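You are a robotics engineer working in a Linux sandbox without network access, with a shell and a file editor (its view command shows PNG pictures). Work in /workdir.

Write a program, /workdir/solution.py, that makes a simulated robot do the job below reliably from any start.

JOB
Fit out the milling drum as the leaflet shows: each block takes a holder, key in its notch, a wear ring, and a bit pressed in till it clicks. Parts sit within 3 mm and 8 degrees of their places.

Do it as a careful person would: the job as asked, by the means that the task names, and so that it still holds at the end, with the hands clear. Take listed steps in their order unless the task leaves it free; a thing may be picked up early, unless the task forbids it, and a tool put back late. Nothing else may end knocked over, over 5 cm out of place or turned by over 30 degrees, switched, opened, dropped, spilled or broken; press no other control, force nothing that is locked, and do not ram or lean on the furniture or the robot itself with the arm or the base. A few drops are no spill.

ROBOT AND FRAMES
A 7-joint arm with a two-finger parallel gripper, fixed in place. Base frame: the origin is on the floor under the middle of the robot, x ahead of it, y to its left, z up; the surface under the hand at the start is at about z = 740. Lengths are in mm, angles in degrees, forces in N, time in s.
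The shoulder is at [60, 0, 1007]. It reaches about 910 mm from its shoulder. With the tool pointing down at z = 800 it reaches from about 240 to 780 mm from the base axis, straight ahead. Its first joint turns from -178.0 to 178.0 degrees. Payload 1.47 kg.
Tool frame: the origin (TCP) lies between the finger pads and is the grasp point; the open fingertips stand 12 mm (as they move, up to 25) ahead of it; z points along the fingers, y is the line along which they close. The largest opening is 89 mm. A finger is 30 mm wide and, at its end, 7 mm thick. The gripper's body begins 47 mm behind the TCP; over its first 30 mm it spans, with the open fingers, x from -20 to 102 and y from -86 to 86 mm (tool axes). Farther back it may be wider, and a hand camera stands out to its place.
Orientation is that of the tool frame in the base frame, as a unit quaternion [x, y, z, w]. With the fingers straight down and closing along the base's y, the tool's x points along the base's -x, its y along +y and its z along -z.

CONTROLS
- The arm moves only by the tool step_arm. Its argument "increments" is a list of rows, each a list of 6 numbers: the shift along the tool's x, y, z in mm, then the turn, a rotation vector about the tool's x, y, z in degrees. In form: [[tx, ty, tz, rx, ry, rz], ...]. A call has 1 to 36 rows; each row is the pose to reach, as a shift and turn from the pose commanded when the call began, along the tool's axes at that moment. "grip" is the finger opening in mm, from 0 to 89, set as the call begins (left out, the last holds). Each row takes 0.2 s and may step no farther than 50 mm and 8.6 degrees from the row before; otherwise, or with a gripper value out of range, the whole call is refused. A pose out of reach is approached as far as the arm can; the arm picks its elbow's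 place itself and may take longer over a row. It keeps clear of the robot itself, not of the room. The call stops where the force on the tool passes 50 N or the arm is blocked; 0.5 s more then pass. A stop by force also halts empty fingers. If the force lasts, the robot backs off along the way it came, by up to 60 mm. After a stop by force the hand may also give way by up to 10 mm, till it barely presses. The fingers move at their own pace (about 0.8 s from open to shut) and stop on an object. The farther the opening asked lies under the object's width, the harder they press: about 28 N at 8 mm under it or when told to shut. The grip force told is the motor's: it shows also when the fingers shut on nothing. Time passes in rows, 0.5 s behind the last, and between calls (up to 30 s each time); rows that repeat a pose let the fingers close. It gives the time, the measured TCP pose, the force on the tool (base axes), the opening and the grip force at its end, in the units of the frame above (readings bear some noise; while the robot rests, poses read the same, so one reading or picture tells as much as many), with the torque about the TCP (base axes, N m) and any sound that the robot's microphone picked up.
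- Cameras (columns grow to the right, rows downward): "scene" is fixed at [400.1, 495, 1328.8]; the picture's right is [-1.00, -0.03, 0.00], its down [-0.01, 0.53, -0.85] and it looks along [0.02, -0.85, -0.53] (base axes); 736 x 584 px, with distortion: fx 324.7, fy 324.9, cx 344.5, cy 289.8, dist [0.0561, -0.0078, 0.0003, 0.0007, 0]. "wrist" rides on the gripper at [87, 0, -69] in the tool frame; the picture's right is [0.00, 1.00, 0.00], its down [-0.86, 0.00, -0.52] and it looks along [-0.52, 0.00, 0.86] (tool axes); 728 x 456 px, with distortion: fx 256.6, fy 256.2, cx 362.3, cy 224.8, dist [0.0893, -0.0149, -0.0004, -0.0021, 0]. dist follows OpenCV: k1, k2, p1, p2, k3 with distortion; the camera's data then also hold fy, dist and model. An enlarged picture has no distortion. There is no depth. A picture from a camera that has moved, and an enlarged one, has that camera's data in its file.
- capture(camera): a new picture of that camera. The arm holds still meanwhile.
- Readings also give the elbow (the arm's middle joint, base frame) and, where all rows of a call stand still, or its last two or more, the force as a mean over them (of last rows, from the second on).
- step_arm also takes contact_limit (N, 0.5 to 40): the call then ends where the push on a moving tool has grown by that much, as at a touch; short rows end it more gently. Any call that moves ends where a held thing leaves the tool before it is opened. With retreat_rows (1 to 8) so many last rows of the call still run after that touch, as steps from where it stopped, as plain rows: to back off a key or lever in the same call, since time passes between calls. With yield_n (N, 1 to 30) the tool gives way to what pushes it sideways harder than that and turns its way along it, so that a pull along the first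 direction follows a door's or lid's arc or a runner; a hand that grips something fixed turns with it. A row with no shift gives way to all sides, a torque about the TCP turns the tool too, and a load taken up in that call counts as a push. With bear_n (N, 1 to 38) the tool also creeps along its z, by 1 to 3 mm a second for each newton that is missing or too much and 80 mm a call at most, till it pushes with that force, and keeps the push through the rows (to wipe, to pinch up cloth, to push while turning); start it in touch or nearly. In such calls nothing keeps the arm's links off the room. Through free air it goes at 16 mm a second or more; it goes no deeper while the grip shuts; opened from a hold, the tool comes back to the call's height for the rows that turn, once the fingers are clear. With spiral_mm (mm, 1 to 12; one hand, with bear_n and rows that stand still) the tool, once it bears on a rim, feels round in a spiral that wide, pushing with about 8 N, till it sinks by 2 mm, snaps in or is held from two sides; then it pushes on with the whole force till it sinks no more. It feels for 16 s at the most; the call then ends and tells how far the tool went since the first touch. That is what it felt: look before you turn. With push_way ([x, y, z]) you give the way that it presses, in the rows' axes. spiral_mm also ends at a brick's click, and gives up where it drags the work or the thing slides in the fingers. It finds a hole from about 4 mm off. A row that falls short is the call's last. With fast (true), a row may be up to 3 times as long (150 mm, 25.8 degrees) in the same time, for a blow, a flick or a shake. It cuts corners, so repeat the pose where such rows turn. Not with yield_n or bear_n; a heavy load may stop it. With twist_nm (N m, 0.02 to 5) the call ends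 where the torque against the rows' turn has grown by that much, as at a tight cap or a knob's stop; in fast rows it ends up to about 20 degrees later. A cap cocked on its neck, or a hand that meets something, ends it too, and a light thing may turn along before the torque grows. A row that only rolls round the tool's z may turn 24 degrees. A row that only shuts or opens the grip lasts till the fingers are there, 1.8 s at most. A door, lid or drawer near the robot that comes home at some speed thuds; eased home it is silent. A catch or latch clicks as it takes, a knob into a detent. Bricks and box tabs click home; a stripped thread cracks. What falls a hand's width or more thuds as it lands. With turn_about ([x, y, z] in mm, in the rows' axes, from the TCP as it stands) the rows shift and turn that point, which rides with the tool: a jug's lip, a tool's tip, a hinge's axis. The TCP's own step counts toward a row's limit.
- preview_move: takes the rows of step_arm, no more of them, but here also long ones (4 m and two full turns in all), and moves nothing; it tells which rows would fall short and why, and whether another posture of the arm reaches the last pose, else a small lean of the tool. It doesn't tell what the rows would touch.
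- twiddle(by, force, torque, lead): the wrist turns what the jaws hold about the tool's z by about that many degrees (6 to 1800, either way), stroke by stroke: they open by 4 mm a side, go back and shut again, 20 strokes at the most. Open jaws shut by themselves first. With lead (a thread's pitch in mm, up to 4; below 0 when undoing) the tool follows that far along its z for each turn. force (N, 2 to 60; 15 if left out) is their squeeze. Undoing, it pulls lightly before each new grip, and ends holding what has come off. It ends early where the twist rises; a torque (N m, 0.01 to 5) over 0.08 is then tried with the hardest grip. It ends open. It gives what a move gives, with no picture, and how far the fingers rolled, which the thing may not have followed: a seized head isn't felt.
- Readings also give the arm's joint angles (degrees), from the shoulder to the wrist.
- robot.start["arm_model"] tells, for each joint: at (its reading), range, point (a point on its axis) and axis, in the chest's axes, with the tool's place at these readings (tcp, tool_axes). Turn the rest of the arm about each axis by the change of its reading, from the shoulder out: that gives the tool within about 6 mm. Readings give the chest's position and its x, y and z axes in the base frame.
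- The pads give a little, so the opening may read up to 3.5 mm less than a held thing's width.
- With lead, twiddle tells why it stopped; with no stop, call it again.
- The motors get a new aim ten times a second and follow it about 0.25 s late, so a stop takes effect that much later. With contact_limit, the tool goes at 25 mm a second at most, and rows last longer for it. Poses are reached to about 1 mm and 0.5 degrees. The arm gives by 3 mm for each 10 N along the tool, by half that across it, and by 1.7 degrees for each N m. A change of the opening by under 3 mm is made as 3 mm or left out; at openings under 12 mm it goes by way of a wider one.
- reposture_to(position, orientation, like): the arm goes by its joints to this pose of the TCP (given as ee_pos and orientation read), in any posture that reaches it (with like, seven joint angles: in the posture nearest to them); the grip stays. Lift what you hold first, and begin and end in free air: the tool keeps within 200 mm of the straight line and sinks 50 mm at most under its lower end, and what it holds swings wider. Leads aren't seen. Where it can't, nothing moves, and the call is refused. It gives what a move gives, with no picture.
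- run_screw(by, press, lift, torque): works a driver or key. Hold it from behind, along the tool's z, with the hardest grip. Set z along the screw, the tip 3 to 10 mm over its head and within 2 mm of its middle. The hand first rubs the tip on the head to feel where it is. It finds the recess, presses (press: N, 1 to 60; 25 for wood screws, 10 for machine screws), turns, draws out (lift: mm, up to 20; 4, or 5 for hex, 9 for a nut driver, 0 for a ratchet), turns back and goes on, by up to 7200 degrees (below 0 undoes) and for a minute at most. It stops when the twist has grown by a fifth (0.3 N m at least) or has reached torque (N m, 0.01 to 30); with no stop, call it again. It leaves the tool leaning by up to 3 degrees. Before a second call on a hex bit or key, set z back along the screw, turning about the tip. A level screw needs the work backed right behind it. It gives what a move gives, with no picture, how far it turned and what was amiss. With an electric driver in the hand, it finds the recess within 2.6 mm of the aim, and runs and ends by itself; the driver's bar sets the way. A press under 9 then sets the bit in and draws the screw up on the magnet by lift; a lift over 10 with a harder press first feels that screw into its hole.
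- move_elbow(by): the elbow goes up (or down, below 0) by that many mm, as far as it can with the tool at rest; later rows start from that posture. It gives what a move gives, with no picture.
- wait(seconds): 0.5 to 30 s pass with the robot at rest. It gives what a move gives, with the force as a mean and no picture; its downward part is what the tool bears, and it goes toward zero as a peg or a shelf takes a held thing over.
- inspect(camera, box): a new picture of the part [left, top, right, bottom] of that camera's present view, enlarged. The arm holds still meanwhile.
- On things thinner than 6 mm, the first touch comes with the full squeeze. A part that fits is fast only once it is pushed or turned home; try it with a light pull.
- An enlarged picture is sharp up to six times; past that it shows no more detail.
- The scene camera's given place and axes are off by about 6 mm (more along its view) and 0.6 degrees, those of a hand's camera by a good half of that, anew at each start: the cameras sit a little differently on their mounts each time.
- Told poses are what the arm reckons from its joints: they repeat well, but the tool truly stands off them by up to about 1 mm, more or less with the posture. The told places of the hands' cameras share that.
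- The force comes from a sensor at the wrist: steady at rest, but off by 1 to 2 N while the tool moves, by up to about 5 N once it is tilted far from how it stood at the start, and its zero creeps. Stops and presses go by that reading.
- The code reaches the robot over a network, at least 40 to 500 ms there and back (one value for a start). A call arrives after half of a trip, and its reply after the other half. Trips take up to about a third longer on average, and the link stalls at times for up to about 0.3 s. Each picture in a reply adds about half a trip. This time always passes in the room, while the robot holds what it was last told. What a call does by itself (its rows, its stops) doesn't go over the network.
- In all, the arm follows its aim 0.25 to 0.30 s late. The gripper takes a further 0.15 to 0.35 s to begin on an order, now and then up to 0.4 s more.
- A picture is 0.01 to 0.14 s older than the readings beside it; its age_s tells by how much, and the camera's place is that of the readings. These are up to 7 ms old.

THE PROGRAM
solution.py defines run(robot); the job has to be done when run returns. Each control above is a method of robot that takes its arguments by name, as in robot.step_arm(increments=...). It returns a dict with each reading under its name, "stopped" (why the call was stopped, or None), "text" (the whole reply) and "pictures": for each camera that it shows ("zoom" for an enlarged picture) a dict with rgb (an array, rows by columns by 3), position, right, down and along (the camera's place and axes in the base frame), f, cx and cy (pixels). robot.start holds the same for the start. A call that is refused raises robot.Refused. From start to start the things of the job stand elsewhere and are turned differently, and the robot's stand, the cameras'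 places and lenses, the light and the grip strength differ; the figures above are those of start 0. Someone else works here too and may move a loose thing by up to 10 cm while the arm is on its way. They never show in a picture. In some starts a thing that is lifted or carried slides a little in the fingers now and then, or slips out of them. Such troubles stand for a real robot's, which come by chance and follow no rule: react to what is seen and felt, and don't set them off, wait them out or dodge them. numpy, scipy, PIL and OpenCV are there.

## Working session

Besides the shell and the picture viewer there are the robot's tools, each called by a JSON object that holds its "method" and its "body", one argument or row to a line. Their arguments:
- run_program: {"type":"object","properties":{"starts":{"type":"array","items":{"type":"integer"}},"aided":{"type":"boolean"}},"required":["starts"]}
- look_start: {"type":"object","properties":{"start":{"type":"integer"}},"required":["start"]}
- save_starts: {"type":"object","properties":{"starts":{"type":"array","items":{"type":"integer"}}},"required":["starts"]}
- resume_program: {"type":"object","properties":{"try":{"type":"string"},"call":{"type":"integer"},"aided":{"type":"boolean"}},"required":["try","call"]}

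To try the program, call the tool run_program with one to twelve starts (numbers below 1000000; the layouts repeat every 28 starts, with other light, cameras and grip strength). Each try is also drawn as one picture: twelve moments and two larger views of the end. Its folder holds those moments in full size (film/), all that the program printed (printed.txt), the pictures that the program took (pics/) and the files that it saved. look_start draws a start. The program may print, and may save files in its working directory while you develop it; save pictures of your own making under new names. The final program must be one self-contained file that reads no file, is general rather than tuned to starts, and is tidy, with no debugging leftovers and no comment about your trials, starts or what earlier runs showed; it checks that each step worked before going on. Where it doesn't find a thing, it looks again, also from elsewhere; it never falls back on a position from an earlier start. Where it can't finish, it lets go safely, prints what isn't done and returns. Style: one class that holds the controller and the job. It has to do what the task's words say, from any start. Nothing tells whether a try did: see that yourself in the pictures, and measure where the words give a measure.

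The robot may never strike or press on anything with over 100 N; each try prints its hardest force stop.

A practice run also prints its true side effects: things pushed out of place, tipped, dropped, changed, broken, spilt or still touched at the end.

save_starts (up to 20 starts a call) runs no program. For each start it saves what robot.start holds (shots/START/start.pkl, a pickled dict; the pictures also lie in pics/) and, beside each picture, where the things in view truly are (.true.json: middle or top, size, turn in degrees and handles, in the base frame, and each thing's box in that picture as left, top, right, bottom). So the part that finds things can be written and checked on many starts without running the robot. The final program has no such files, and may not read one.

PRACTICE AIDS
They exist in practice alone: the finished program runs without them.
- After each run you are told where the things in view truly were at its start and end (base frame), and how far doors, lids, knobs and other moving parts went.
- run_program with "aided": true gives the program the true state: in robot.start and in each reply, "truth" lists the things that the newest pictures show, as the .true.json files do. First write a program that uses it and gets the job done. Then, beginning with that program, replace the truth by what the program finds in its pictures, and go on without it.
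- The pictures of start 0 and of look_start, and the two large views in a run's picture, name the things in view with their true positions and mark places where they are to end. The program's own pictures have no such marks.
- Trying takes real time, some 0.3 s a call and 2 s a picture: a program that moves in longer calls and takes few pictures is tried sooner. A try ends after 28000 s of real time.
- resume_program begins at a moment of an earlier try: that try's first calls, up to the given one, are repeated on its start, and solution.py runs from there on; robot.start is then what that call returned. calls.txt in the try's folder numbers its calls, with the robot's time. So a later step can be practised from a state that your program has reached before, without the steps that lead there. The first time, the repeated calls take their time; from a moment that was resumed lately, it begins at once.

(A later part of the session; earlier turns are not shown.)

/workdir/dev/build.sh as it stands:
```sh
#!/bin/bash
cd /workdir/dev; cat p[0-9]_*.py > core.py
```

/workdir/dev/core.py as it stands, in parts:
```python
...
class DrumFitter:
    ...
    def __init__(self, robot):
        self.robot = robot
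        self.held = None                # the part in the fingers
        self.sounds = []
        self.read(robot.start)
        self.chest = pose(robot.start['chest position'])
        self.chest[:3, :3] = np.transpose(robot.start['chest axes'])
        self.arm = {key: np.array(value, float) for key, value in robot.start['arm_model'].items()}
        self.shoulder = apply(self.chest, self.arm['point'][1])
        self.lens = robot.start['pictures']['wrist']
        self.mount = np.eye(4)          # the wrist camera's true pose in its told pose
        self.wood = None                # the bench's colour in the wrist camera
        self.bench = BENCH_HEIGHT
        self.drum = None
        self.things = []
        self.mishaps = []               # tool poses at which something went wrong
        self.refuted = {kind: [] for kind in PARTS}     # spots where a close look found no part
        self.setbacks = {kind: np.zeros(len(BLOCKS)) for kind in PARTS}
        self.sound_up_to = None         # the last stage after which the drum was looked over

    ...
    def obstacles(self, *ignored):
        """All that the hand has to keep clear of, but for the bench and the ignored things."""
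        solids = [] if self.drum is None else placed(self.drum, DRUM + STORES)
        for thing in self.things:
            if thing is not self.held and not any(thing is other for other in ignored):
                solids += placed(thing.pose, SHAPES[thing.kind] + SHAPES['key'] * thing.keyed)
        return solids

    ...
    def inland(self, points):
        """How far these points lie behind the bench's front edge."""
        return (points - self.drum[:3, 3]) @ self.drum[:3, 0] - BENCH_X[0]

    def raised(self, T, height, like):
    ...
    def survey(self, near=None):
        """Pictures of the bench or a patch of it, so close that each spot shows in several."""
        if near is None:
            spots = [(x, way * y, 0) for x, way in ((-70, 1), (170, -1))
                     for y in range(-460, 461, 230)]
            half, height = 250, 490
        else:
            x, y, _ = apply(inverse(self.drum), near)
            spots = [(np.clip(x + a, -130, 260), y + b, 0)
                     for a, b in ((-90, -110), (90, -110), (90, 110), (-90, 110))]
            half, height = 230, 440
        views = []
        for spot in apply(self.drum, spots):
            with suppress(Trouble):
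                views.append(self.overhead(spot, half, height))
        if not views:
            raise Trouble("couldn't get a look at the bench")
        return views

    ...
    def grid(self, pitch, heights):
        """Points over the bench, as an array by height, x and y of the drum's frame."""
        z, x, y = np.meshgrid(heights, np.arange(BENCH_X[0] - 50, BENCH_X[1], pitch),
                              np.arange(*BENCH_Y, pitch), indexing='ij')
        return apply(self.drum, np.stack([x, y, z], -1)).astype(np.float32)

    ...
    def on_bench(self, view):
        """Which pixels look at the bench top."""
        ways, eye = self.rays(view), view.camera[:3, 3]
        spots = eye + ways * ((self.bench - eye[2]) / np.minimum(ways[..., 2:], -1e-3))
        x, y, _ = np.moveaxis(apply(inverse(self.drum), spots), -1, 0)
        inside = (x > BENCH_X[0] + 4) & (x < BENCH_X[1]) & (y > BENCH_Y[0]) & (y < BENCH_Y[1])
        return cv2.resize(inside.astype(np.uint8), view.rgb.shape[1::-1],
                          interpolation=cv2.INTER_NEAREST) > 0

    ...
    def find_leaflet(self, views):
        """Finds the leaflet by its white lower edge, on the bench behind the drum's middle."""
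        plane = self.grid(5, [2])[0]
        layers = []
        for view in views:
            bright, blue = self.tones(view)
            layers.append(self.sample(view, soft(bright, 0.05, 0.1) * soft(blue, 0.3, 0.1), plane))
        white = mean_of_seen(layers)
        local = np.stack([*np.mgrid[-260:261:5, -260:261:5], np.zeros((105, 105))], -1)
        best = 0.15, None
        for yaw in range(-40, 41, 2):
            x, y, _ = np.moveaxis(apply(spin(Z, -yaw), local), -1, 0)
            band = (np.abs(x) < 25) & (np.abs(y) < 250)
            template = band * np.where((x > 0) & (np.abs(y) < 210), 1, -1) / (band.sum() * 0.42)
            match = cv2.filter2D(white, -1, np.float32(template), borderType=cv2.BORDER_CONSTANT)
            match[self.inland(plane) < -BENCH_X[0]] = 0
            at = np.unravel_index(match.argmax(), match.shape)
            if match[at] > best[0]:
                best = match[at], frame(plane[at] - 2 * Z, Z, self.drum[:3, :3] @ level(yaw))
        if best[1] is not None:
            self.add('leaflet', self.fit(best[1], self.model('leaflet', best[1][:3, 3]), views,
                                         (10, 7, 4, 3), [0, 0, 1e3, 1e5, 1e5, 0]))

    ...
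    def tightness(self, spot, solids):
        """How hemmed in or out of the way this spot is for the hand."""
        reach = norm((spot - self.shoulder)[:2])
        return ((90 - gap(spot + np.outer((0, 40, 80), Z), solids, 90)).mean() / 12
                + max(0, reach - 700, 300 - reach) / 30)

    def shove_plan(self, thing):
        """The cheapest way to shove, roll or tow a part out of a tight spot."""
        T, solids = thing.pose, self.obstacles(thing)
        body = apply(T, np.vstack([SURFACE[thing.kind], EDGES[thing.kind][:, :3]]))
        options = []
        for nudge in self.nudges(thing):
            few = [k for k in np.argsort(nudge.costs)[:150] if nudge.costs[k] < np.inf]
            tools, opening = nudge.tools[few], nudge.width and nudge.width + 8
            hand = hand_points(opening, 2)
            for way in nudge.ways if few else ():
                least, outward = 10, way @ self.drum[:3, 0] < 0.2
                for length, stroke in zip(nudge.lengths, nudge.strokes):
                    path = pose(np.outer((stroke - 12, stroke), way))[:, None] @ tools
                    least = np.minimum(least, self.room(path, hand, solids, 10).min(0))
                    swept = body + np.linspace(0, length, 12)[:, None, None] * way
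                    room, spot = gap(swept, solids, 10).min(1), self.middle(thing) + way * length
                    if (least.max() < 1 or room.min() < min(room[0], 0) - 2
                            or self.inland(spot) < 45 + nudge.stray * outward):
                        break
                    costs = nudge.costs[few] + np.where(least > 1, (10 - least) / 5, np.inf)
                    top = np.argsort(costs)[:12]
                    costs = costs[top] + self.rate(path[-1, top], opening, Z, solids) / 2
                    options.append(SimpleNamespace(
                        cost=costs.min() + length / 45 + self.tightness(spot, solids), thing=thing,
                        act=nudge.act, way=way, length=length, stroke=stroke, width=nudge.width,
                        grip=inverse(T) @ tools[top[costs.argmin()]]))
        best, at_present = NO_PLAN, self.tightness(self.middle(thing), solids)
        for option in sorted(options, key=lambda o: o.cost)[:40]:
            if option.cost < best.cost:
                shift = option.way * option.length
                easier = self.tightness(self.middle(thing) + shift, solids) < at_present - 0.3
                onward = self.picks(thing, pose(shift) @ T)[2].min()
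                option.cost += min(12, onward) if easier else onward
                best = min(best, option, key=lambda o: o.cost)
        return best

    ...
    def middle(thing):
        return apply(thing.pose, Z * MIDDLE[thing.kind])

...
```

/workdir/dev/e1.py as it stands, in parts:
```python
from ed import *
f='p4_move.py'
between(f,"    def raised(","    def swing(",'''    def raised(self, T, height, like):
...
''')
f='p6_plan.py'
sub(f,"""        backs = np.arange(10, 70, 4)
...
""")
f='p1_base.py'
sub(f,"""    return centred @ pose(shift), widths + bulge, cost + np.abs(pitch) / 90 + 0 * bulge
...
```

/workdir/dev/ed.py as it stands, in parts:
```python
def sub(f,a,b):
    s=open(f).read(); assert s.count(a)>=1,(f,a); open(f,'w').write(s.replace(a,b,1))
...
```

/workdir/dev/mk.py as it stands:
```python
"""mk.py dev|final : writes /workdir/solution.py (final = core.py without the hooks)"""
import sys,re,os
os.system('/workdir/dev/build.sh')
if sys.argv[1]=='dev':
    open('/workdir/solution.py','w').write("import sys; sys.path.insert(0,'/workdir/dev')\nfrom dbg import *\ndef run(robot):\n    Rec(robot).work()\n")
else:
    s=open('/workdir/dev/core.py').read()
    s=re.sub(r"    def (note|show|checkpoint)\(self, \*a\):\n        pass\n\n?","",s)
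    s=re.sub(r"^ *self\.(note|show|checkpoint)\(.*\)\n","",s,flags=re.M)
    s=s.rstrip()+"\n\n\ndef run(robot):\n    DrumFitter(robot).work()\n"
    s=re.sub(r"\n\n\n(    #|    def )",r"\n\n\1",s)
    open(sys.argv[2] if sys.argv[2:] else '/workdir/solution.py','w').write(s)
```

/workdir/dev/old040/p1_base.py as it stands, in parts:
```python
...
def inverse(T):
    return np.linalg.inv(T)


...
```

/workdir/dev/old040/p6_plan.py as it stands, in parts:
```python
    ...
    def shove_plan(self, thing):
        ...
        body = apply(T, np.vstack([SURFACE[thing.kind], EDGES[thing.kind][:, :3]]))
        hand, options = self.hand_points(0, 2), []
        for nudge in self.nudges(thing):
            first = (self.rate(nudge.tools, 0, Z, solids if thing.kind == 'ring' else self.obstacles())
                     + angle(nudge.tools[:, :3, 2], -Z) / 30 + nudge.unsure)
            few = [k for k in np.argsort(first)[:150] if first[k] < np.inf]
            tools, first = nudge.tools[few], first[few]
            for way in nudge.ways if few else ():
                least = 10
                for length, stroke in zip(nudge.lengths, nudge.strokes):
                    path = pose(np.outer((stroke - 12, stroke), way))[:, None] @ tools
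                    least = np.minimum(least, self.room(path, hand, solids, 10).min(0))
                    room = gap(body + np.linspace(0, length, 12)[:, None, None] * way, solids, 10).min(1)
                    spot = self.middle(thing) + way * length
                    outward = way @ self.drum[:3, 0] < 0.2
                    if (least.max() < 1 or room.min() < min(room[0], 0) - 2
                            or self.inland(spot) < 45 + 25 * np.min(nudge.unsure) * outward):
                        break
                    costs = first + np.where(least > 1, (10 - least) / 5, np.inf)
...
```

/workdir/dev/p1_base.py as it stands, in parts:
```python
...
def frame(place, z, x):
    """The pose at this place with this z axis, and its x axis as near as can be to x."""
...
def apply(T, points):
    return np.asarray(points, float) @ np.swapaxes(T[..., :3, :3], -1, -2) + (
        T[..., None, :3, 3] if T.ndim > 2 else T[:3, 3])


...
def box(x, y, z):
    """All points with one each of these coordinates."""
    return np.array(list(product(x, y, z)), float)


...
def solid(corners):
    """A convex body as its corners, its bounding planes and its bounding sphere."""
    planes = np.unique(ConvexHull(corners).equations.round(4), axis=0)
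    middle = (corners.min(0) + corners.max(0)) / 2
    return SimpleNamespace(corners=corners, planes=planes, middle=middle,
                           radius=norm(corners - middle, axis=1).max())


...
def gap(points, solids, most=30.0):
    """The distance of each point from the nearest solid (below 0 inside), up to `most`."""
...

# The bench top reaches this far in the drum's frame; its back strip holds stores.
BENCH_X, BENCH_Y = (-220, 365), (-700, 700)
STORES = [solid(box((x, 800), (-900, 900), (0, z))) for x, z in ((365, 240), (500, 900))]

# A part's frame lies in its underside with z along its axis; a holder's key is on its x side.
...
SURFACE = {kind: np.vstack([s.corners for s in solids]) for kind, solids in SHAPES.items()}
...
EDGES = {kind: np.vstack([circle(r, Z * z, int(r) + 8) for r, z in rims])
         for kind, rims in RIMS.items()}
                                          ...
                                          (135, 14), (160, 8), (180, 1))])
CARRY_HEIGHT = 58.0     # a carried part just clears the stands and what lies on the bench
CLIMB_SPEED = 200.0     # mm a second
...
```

```bash
cd /workdir; sed -n 1790,2100p solution.py
```

```text
    def locate_block(self, block, views, parts=()):
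        """The shift by which a block shows off its reckoned place, going by these parts on it or
        else by its face; how well the pictures bear that out; and by how many edges."""
        face = self.drum @ BLOCKS[block]
        marks = [(self.model(t.kind, face[:3, 3], t), inverse(face) @ t.pose) for t in parts]
        hiding = [s for t in self.things if t is self.held or t.block is not None and not parts
                  for s in placed(self.tool @ t.in_hand if t is self.held else t.pose,
                                  SHAPES[t.kind] + SHAPES['key'] * t.keyed)]

        def model(F, view):
            edges = np.vstack([whole(F @ inner, view) for whole, inner in marks]
                              or [self.drum_edges(F @ inverse(BLOCKS[block]), view)])
            edges = edges[norm(edges[:, :3] - F[:3, 3], axis=1) < 70]
            return edges[self.in_sight(view, edges[:, :3], hiding, -0.5)]

        stiffness = [0.5, 0.5, 3 if len(views) == 1 else 0.5, 300, 300, 300]
        F = self.fit(face, model, views, (3, 2, 1.5, 1, 0.7), stiffness)
        mark, count = self.agreement(F, model, views), sum(len(model(F, view)) for view in views)
        return F @ inverse(face) if mark > SURE else np.eye(4), mark, count

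    def look_at_seat(self, view, block):
        """The shift by which the place for the held part lies off its reckoned place."""
        below = [t for t in self.things if t.block == block]
        shift, mark, count = self.locate_block(block, [view], below)
        if below and mark < SURE + 0.03 and count > 35 and not self.setbacks[self.held.kind][block]:
            self.sound_up_to = None
            raise Trouble("the block doesn't look as it should")
        return shift

    # ------------------------------------------------------------ taking and putting down

    def spare_opening(self, tool, way, width, solids):
        """The widest opening round a part of this width that the things beside it allow."""
        path = pose(np.outer([0, 12, 30], way)) @ tool
        for opening in (width + 24, width + 18, width + 13):
            points = hand_points(opening)
            if min(gap(apply(path, points), solids).min() - 3,
                   apply(tool, points)[:, 2].min() - self.bench - 1) > 0:
                return opening
        return width + 8

    def approach(self, plan, way):
        """Takes the hand to 55 mm short of the plan's grip; returns that grip's present pose."""
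        thing = plan.thing
        goal = thing.pose @ plan.grip
        self.travel(pose(55 * way) @ goal, then=goal)
        view = self.photograph(apply(thing.pose, SURFACE[thing.kind] * (1.6, 1.6, 1)))
        in_view = len(self.model(thing.kind, self.middle(thing), thing)(thing.pose, view)) > 25
        if in_view and self.refit(thing, [view], (3, 2, 1.5, 1), np.r_[2, 2, 2, 3, 3, 3]) < FAINT:
            self.mishaps.append(goal)
            raise Lost(f"the {thing.kind} isn't where it was", thing)
        return thing.pose @ plan.grip

    def grasp(self, plan):
        """Grips a part where it lies."""
        thing = plan.thing
        goal = thing.pose @ plan.grip
        way = self.way_out(goal, plan.width, self.obstacles(thing))
        opening = self.spare_opening(goal, way, plan.width, self.obstacles(thing))
        self.set_grip(opening)
        goal = self.approach(plan, way)
        self.follow([pose(40 * way) @ goal, goal], 5, contact_limit=4)
        arrived, thing.examined = self.offset(goal) < 2.5, False
        if arrived:
            self.set_grip(0)
        if not arrived or not (-1.6 if thing.keyed else -4) < self.opening - plan.width < 1.5:
            self.mishaps.append(goal)
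            self.set_grip(opening)
            self.follow([pose(55 * way) @ goal], 8)
            raise Trouble(f"the fingers didn't get a true hold of the {thing.kind}")
        thing.in_hand = inverse(self.tool) @ thing.pose
        centring = (inverse(plan.grip) - thing.in_hand)[1] @ (0, 0, MIDDLE[thing.kind], 1)
        thing.in_hand[1, 3] += centring
        thing.width, self.held = self.opening, thing

    def take(self, plan):
        """Grips a part and lifts it a little."""
        self.grasp(plan)
        lift = self.lift()
        self.follow([pose(lift) @ self.tool], norm(lift) / 5.5)

    def lift(self):
        """The shift that frees the held part: along a bore, straight up, or aslant from under a
        ledge and away from the bench's edge."""
        T, solids = self.tool @ self.held.in_hand, self.obstacles()
        if T[2, 2] > 0.7 and gap(T[None, :3, 3], solids)[0] < -3:
            return 50 * T[:3, 2]
        ways = level(heading(self.drum[:3, 0]) + np.arange(0, 360, 45))
        shifts = np.vstack([30 * Z] + [ways * aside + Z * up for aside, up in (
            (12, 30), (30, 75), (60, 75), (95, 75), (30, 30), (55, 30), (90, 30))])
        path = pose(np.multiply.outer(np.linspace(0.2, 1, 5), shifts)) @ self.tool
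        onward = pose(np.outer((20, 45), Z))[:, None] @ path[-1]
        room = self.room(np.concatenate([path, onward]), self.moving_points(), solids, 8)
        costs = (np.minimum(self.postures(path[-1], self.joints)[1], 6) + norm(shifts, axis=1) / 60
                 + 2 * np.maximum(0, 2 - room[:5].min(0)) + np.maximum(0, 1 - room[5:].min(0)) / 2
                 + np.maximum(0, 140 - self.inland(self.middle(self.held) + shifts)) / 25)
        return shifts[costs.argmin()]

    def peril(self, tools):
        """How apt the held part is to bounce off the bench if it falls with the tool there."""
        places = (tools @ self.held.in_hand @ pose(Z * MIDDLE[self.held.kind]))[..., :3, 3]
        height = np.maximum(20, places[..., 2] - self.bench)
        return (height / 200) ** 2 + 4 * np.exp(-2 * np.maximum(0, self.inland(places)) / height)

    def crossings(self, goal, like):
        """Level swings, low over the bench, that turn the hand about the upright as the goal
        needs it: the pose to rise to first, the joints at the end, and the peril. Best first."""
        points, solids = self.moving_points(), self.obstacles()
        turn = goal[:3, :3] @ self.tool[:3, :3].T
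        yaw = np.degrees(np.arctan2(turn[1, 0] - turn[0, 1], turn[0, 0] + turn[1, 1]))
        least = max(0, self.bench + CARRY_HEIGHT - apply(self.tool, points)[:, 2].min())
        bearing, length, rise = box(range(0, 360, 20), range(1, 362, 40), (0, 35, 70)).T
        starts = pose(np.outer(least + rise, Z)) @ self.tool
        ends = pose(level(bearing) * length[:, None]) @ starts
        ends[:, :3, :3] = spin(Z, yaw)[:3, :3] @ self.tool[:3, :3]
        first, (last, strain) = self.postures(starts, self.joints)[0], self.postures(ends, like)
        seconds = 1.5 + np.abs(last - first).max(1) / 50
        costs = seconds * (self.peril(starts) + self.peril(ends)) / 2 + length / 800 + strain / 4
        guesses = costs + (norm((goal - ends)[:, :3, 3], axis=1) / CLIMB_SPEED
                           * (self.peril(ends) + 2 * self.peril(goal)) / 3)
        for share in (1, 0.5, 0.25, 0.75):
            live = np.flatnonzero(guesses < np.inf)
            if len(live):
                poses = self.forward(first[live] + share * (last - first)[live])[0]
                guesses[live[self.room(poses, points[::3], solids) < 12]] = np.inf
        for k in np.argsort(guesses):
            if guesses[k] < np.inf:
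                up = self.room(np.linspace(self.tool, starts[k], 8), points, solids)
                over = self.forward(np.linspace(first[k], last[k], 16))[0]
                if up.min() > min(up[0], 4) - 2 and self.room(over, points, solids).min() > 12:
                    guesses[norm((ends - ends[k])[:, :3, 3], axis=1) < 65] = np.inf
                    yield starts[k], last[k], costs[k]

    def climb(self, joints, goal):
        """The least perilous clear curve from this posture up to a pose, and its peril."""
        points, solids = self.moving_points(), self.obstacles()
        start = self.forward(joints[None])[0][0]
        shift, turn = (start - goal)[:3, 3], turn_of(inverse(goal) @ start)
        rise, aside, over = box((0.5, 1, 1.5), (0, 0.4), (0, 40, 80, 130)).T[..., None, None]
        t = np.linspace(0, 1, 15)[:, None]
        curves = ((1 - t) ** 3 * shift + 3 * (1 - t) ** 2 * t * (shift - rise * shift * Z)
                  + 3 * (1 - t) * t ** 2 * (aside * shift * (1, 1, 0) + over * Z))
        paths = pose(curves) @ goal @ pose(turn=(1 - t) * turn)
        seconds = norm(np.diff(curves, axis=1), axis=2) / CLIMB_SPEED
        costs = (seconds * self.peril(paths[:, 1:])).sum(1)
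        room = self.room(paths, points, solids)
        wanted = np.minimum(20, room[:, -1:] - 3 + 0.1 * norm(curves, axis=2))
        costs[(room < np.minimum(wanted, room[:, :1] + 30 * t.T)).any(1)] = np.inf
        path = paths[costs.argmin()]
        return path, costs.min() + self.postures(path, joints)[1].max() / 4

    def carry(self, goal, then):
        """Takes the held part up to a pose so that it is only briefly at a height from which it
        could bounce off the bench: it goes low as far as it can, and then climbs in one sweep."""
        least, best = np.inf, None
        for start, joints, cost in islice(self.crossings(goal, self.postures(then[None])[0][0]), 5):
            path, more = self.climb(joints, goal)
            if cost + more < least:
                least, best = cost + more, (start, joints, path)
        if best is not None:
            start, joints, path = best
            if not (self.offset(start) > 3 and self.follow([start]) or self.swing(joints)):
                self.follow(path[2::2], CLIMB_SPEED / 5)

    def let_go(self, way):
        """Opens the fingers and draws the hand back."""
        thing, self.held = self.held, None
        thing.pose = self.tool @ thing.in_hand
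        self.set_grip(self.spare_opening(self.tool, way, self.opening + 2, self.obstacles(thing)))
        self.follow([pose(way * 55) @ self.tool], 10)

    def view_of_held(self, *more):
        """An enlarged picture of the held part and of these further points."""
        thing = self.held
        return self.photograph(np.vstack([apply(self.tool @ thing.in_hand, (
            SURFACE[thing.kind] * (1.3, 1.3, 1.15) - 8 * Z)), *more]))

    def lower(self, goal):
        """Lowers the held part till it rests on something, and leaves it there."""
        self.follow([goal], 2, contact_limit=3)
        self.let_go(self.way_out(self.tool, self.opening, self.obstacles()))

    def put_down(self, plan):
        """Puts the held part down on the bench."""
        thing = self.held
        for _ in range(3):
            self.travel(pose(Z * 30) @ plan.goal @ inverse(thing.in_hand),
                        then=plan.goal @ plan.grip)
            if self.look_in_hand(self.view_of_held()) < 10:
                goal = plan.goal @ inverse(thing.in_hand)
                self.follow([pose(Z * 12) @ goal], 10)
                return self.lower(pose(Z * -4) @ goal)
            self.follow([pose(Z * 40) @ self.tool], 10)
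            plan = self.put_down_plan()
            if plan.cost == np.inf:
                break
        raise Trouble(f'the {thing.kind} turned in the fingers')

    def tow(self, plan):
        """Pulls a part over the bench by its shank."""
        self.grasp(plan)
        self.follow([pose(2 * Z) @ self.tool], 2)
        self.follow([pose(plan.way * plan.length) @ self.tool], 3, contact_limit=12)
        self.lower(pose(-2 * Z) @ self.tool)

    def shove(self, plan):
        """Pushes or rolls a part over the bench with the shut fingers."""
        thing = plan.thing
        self.set_grip(0)
        goal = self.approach(plan, Z)
        self.follow([pose(Z * 35) @ goal, goal], 4, contact_limit=3)
        arrived, stroke = self.offset(goal) < 2.5, pose(plan.way * plan.stroke)
        if arrived and plan.act == 'roll':
            bearing = dict(bear_n=4, push_way=(-self.tool[2, :3]).tolist())
            self.follow([self.tool] * 4, **bearing)
            self.follow([stroke @ self.tool], 1.5, **bearing)
        elif arrived:
            # A bit rolls on at the speed it was pushed with.
            self.follow([stroke @ goal], 1.2 if thing.kind == 'bit' else 3, contact_limit=7)
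        share = np.clip((self.tool - goal)[:3, 3] @ plan.way / plan.stroke, 0, 1)
        if share * plan.stroke < 15:
            self.mishaps.append(goal)
        thing.pose, thing.examined = pose(plan.way * plan.length * share) @ thing.pose, False
        back = pose(plan.way * -2.5 * (arrived and plan.act == 'shove')) @ self.tool
        self.follow([back, pose(Z * 55) @ back], 8)

    # ------------------------------------------------------------ fitting

    def held_at(self, seat, height, roll=0.0):
        """The tool pose that has the held part this far out of its seat."""
        return seat @ pose(Z * height, Z * roll) @ inverse(self.held.in_hand)

    def short_of(self, seat):
        """How far the held part still stands out of its seat."""
        return (inverse(seat) @ self.tool @ self.held.in_hand)[2, 3]

    def way_in(self, seat):
        """The tool's poses with the held part just before its seat, and as far in as it can go."""
        kind = self.held.kind
        return (self.held_at(seat, TRAVEL[kind] + 16),
                self.held_at(seat, overhang(kind, inverse(self.held.in_hand))))

    def line_up(self, seat, block):
        """Brings the held part just before its seat; returns the seat as measured there."""
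        thing = self.held
        for _ in range(3):
            before, within = self.way_in(seat)
            self.travel(before, then=within)
            view = self.view_of_held(apply(seat, barrel((32, TRAVEL[thing.kind]))))
            slid = self.look_in_hand(view)
            if thing.keyed and abs(self.opening - thing.width) > 1.5:
                raise Trouble('the holder rolled in the fingers')
            if slid < 4.5:
                return self.look_at_seat(view, block) @ seat
            seats, costs = self.fittings(thing, block, inverse(thing.in_hand)[None],
                                         np.array([self.opening]))
            if costs[0] == np.inf:
                break
            seat = seats[0]
        raise Trouble(f'the {thing.kind} slid too far in the fingers')

    def slide_in(self, seat):
        """Slides the held part into its seat by feel; returns whether it is safe to let go of."""
        kind = self.held.kind
        entry, end = TRAVEL[kind], overhang(kind, inverse(self.held.in_hand)) - 3
        self.follow([self.held_at(seat, entry + 7)], 5)
        met = self.follow([self.held_at(seat, end)], 1.5, contact_limit=7)
        if met and self.short_of(seat) > entry - 3.5:
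            way = -seat[:3, 2] @ self.tool[:3, :3]
            self.read(self.robot.step_arm(increments=[[0.0] * 6], bear_n=8, spiral_mm=5,
                                          push_way=way.tolist()))
            seat = seat @ pose((inverse(seat) @ self.tool @ self.held.in_hand)[:3, 3] * (1, 1, 0))
            if self.short_of(seat) > entry - 3.5:
                return False
        if kind == 'bit':
            beyond = self.held_at(seat, end - 4)
            met = self.follow([beyond], 1.2, contact_limit=26, yield_n=2) or met
            return bool(met or self.clicked()) and self.short_of(seat) < RETAINED + 2
        if self.short_of(seat) > 1.5:
            self.follow([self.held_at(seat, end)], 1.5, contact_limit=12, yield_n=2)
        rest = self.short_of(seat)
        if kind == 'holder' and 5 < rest < 16:
            # The key rests on the block's face: feel to both sides for the notch.
            for roll in np.outer(np.arange(3, 25, 3), (1, -1)).ravel():
                self.follow([self.held_at(seat, rest + 3, roll)], 2)
                self.follow([self.held_at(seat, end, roll)], 1.5, contact_limit=6)
                if self.short_of(seat) < rest - 3:
                    self.follow([self.held_at(seat, end, roll)], 1.5, contact_limit=10, yield_n=2)
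                    break
        return self.short_of(seat) < min(5, entry / 2)

    def clicked(self):
        return any(word in ' '.join(self.sounds) for word in ('snap', 'click'))

    def fit_held(self, plan, block):
        """Puts the held part into its seat and lets go of it."""
        thing, axis = self.held, plan.goal[:3, 2]
        self.carry(*self.way_in(plan.goal))
        try:
            for _ in range(3):
                seat = self.line_up(plan.goal, block)
                self.sounds.clear()
                if self.slide_in(seat):
                    break
                back = TRAVEL[thing.kind] + 16 - self.short_of(seat)
                self.follow([pose(axis * back) @ self.tool], 5)
            else:
                raise Trouble(f"the {thing.kind} wouldn't go into its seat")
        except Lost:
            if norm((thing.pose - plan.goal)[:3, 3]) > 110:
```

```bash
cd /workdir/dev; cat > e2.py <<'E'
from ed import *
sub('p1_base.py','''# The bench top reaches this far in the drum's frame; its back strip holds stores.
BENCH_X, BENCH_Y = (-220, 365), (-700, 700)
STORES = [solid(box((x, 800), (-900, 900), (0, z))) for x, z in ((365, 240), (500, 900))]
''','''# The bench top's front edge, its two ends and the strip with the stores, in the drum's frame.
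BENCH_FRONT, BENCH_END, BENCH_BACK = -220, 700, 365
STORES = [solid(box((x, 800), (-900, 900), (0, z))) for x, z in ((BENCH_BACK, 240), (500, 900))]
''')
sub('p4_move.py','''        """How far these points lie behind the bench's front edge."""
        return (points - self.drum[:3, 3]) @ self.drum[:3, 0] - BENCH_X[0]
''','''        """How far these points lie from the nearest edge of the bench that things can fall off."""
        x, y, _ = np.moveaxis(apply(inverse(self.drum), points), -1, 0)
        return np.minimum(x - BENCH_FRONT, BENCH_END - np.abs(y))
''')
sub('p5_find.py','''np.arange(BENCH_X[0] - 50, BENCH_X[1], pitch),
                              np.arange(*BENCH_Y, pitch), indexing='ij')''','''np.arange(BENCH_FRONT - 50, BENCH_BACK, pitch),
                              np.arange(-BENCH_END - 30, BENCH_END + 30, pitch), indexing='ij')''')
sub('p5_find.py','''        x, y, _ = np.moveaxis(apply(inverse(self.drum), spots), -1, 0)
        inside = (x > BENCH_X[0] + 4) & (x < BENCH_X[1]) & (y > BENCH_Y[0]) & (y < BENCH_Y[1])
''','''        inside = (self.inland(spots) > 4) & (apply(inverse(self.drum), spots)[..., 0] < BENCH_BACK)
''')
sub('p5_find.py','< -BENCH_X[0]] = 0','< -BENCH_FRONT] = 0')
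sub('p6_plan.py','''                least, outward = 10, way @ self.drum[:3, 0] < 0.2
''','''                least = 10
                outward = self.inland(middle + 100 * way) < self.inland(middle) + 20
''')
sub('p6_plan.py','''        T, solids = thing.pose, self.obstacles(thing)
        body = apply(T, np.vstack([SURFACE[thing.kind], EDGES[thing.kind][:, :3]]))
        options = []''','''        T, middle, solids = thing.pose, self.middle(thing), self.obstacles(thing)
        body = apply(T, np.vstack([SURFACE[thing.kind], EDGES[thing.kind][:, :3]]))
        options = []''')
sub('p6_plan.py','gap(swept, solids, 10).min(1), self.middle(thing) + way * length','gap(swept, solids, 10).min(1), middle + way * length')
sub('p6_plan.py','self.tightness(self.middle(thing), solids)','self.tightness(middle, solids)')
sub('p6_plan.py','self.tightness(self.middle(thing) + shift, solids)','self.tightness(middle + shift, solids)')
sub('p4_move.py','''            spots = [(x, way * y, 0) for x, way in ((-70, 1), (170, -1))
                     for y in range(-460, 461, 230)]
            half, height = 250, 490
''','''            front, back, end = SWEEPS[self.sweeps % len(SWEEPS)]
            self.sweeps += 1
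            spots = [(x, way * y, 0) for x, way in ((front, 1), (back, -1))
                     for y in range(-end, end + 1, 230)]
            half, height = 250, 490
''')
sub('p1_base.py','''CARRY_HEIGHT =''','''# Each look over the whole bench takes other places: its front row, its back row and their ends.
SWEEPS = ((-70, 170, 460), (-90, 150, 575), (-150, 240, 460), (-20, 220, 575))
CARRY_HEIGHT =''')
sub('p2_arm.py','''        self.things = []
''','''        self.things = []
        self.sweeps = 0                 # how often the whole bench was looked over
''')
E
python3 e2.py && ./build.sh && grep -n "BENCH_X\|BENCH_Y" *.py | grep -v "^e2\|^final" | head; awk 'length>100' core.py; python3 t81.py; time python3 t25.py 043_start123 043_start124 043_start125 043_start126 043_start127 043_start128 043_start129 043_start130 043_start131 043_start132 043_start133 043_start134
```

```text
e1.py:86:        edge = apply(inverse(self.drum), self.middle(self.held) + shifts)[:, 0] - BENCH_X[0]
            self.note('carry', apply(inverse(self.drum), np.array([self.tool, start, path[0]])[:, :3, 3]).round().tolist())
            self.note('climbed', inverse(goal) @ self.tool, (self.joints - self.postures(goal[None], joints)[0][0]).round().tolist())
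        self.note('shoved', (self.tool - goal)[:3, 3].round(), self.reply['force'], self.reply['stopped'])
            self.note('spiral', inverse(seat) @ self.tool @ self.held.in_hand, self.reply['stopped'])
            self.note('push', inverse(seat) @ self.tool @ self.held.in_hand, end + 3, self.reply['force'], self.clicked())
            self.note('bear', push, short, aside @ self.drum[:3, :3], (load - push * axis) @ self.drum[:3, :3], self.sounds[-1])
        self.note('press', angle(start[:3, 2], -axis), self.sounds, self.reply['force'], inverse(goal) @ self.tool, homeward @ seat[:3, :3])
[311.74 451.67 738.98] [ -88.76 -677.78   20.03]
   try bit 0.65 [727. -96. 757.]
bit [727.27 -96.46 758.21] 0.6504609445349727
043_start123 24s 12 [0, 0, 0] min marks [np.float64(0.55), np.float64(0.7), np.float64(0.63)] []
043_start124 41s 11 [0, 0, 0] min marks [np.float64(0.63), 0.0, np.float64(0.61)] []
043_start125 12s 12 [0, 0, 0] min marks [np.float64(0.57), np.float64(0.8), np.float64(0.65)] []
043_start126 12s 12 [0, 0, 0] min marks [np.float64(0.67), np.float64(0.85), np.float64(0.68)] []
043_start127 33s 12 [0, 0, 0] min marks [np.float64(0.56), np.float64(0.84), np.float64(0.64)] []
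043_start128 11s 12 [0, 0, 0] min marks [np.float64(0.6), np.float64(0.77), np.float64(0.63)] []
043_start129 15s 12 [0, 0, 0] min marks [np.float64(0.6), np.float64(0.7), np.float64(0.59)] []
043_start130 42s 11 [0, 0, 0] min marks [np.float64(0.58), 0.0, np.float64(0.68)] []
043_start131 59s 11 [0, 0, 0] min marks [np.float64(0.62), 0.0, np.float64(0.52)] [('bit', array([430., 103., 759.]), array([429., 103., 762.]))]
043_start132 19s 12 [0, 0, 0] min marks [np.float64(0.68), np.float64(0.79), np.float64(0.67)] []
043_start133 15s 12 [0, 0, 0] min marks [np.float64(0.58), np.float64(0.85), np.float64(0.64)] []
043_start134 15s 12 [0, 0, 0] min marks [np.float64(0.66), np.float64(0.8), np.float64(0.75)] []
real	5m0.472s
user	4m53.451s
sys	0m11.094s
```

```bash
cd /workdir; python3 dev/mk.py dev; cat solution.py
```

```text
import sys; sys.path.insert(0,'/workdir/dev')
from dbg import *
def run(robot):
    Rec(robot).work()
```

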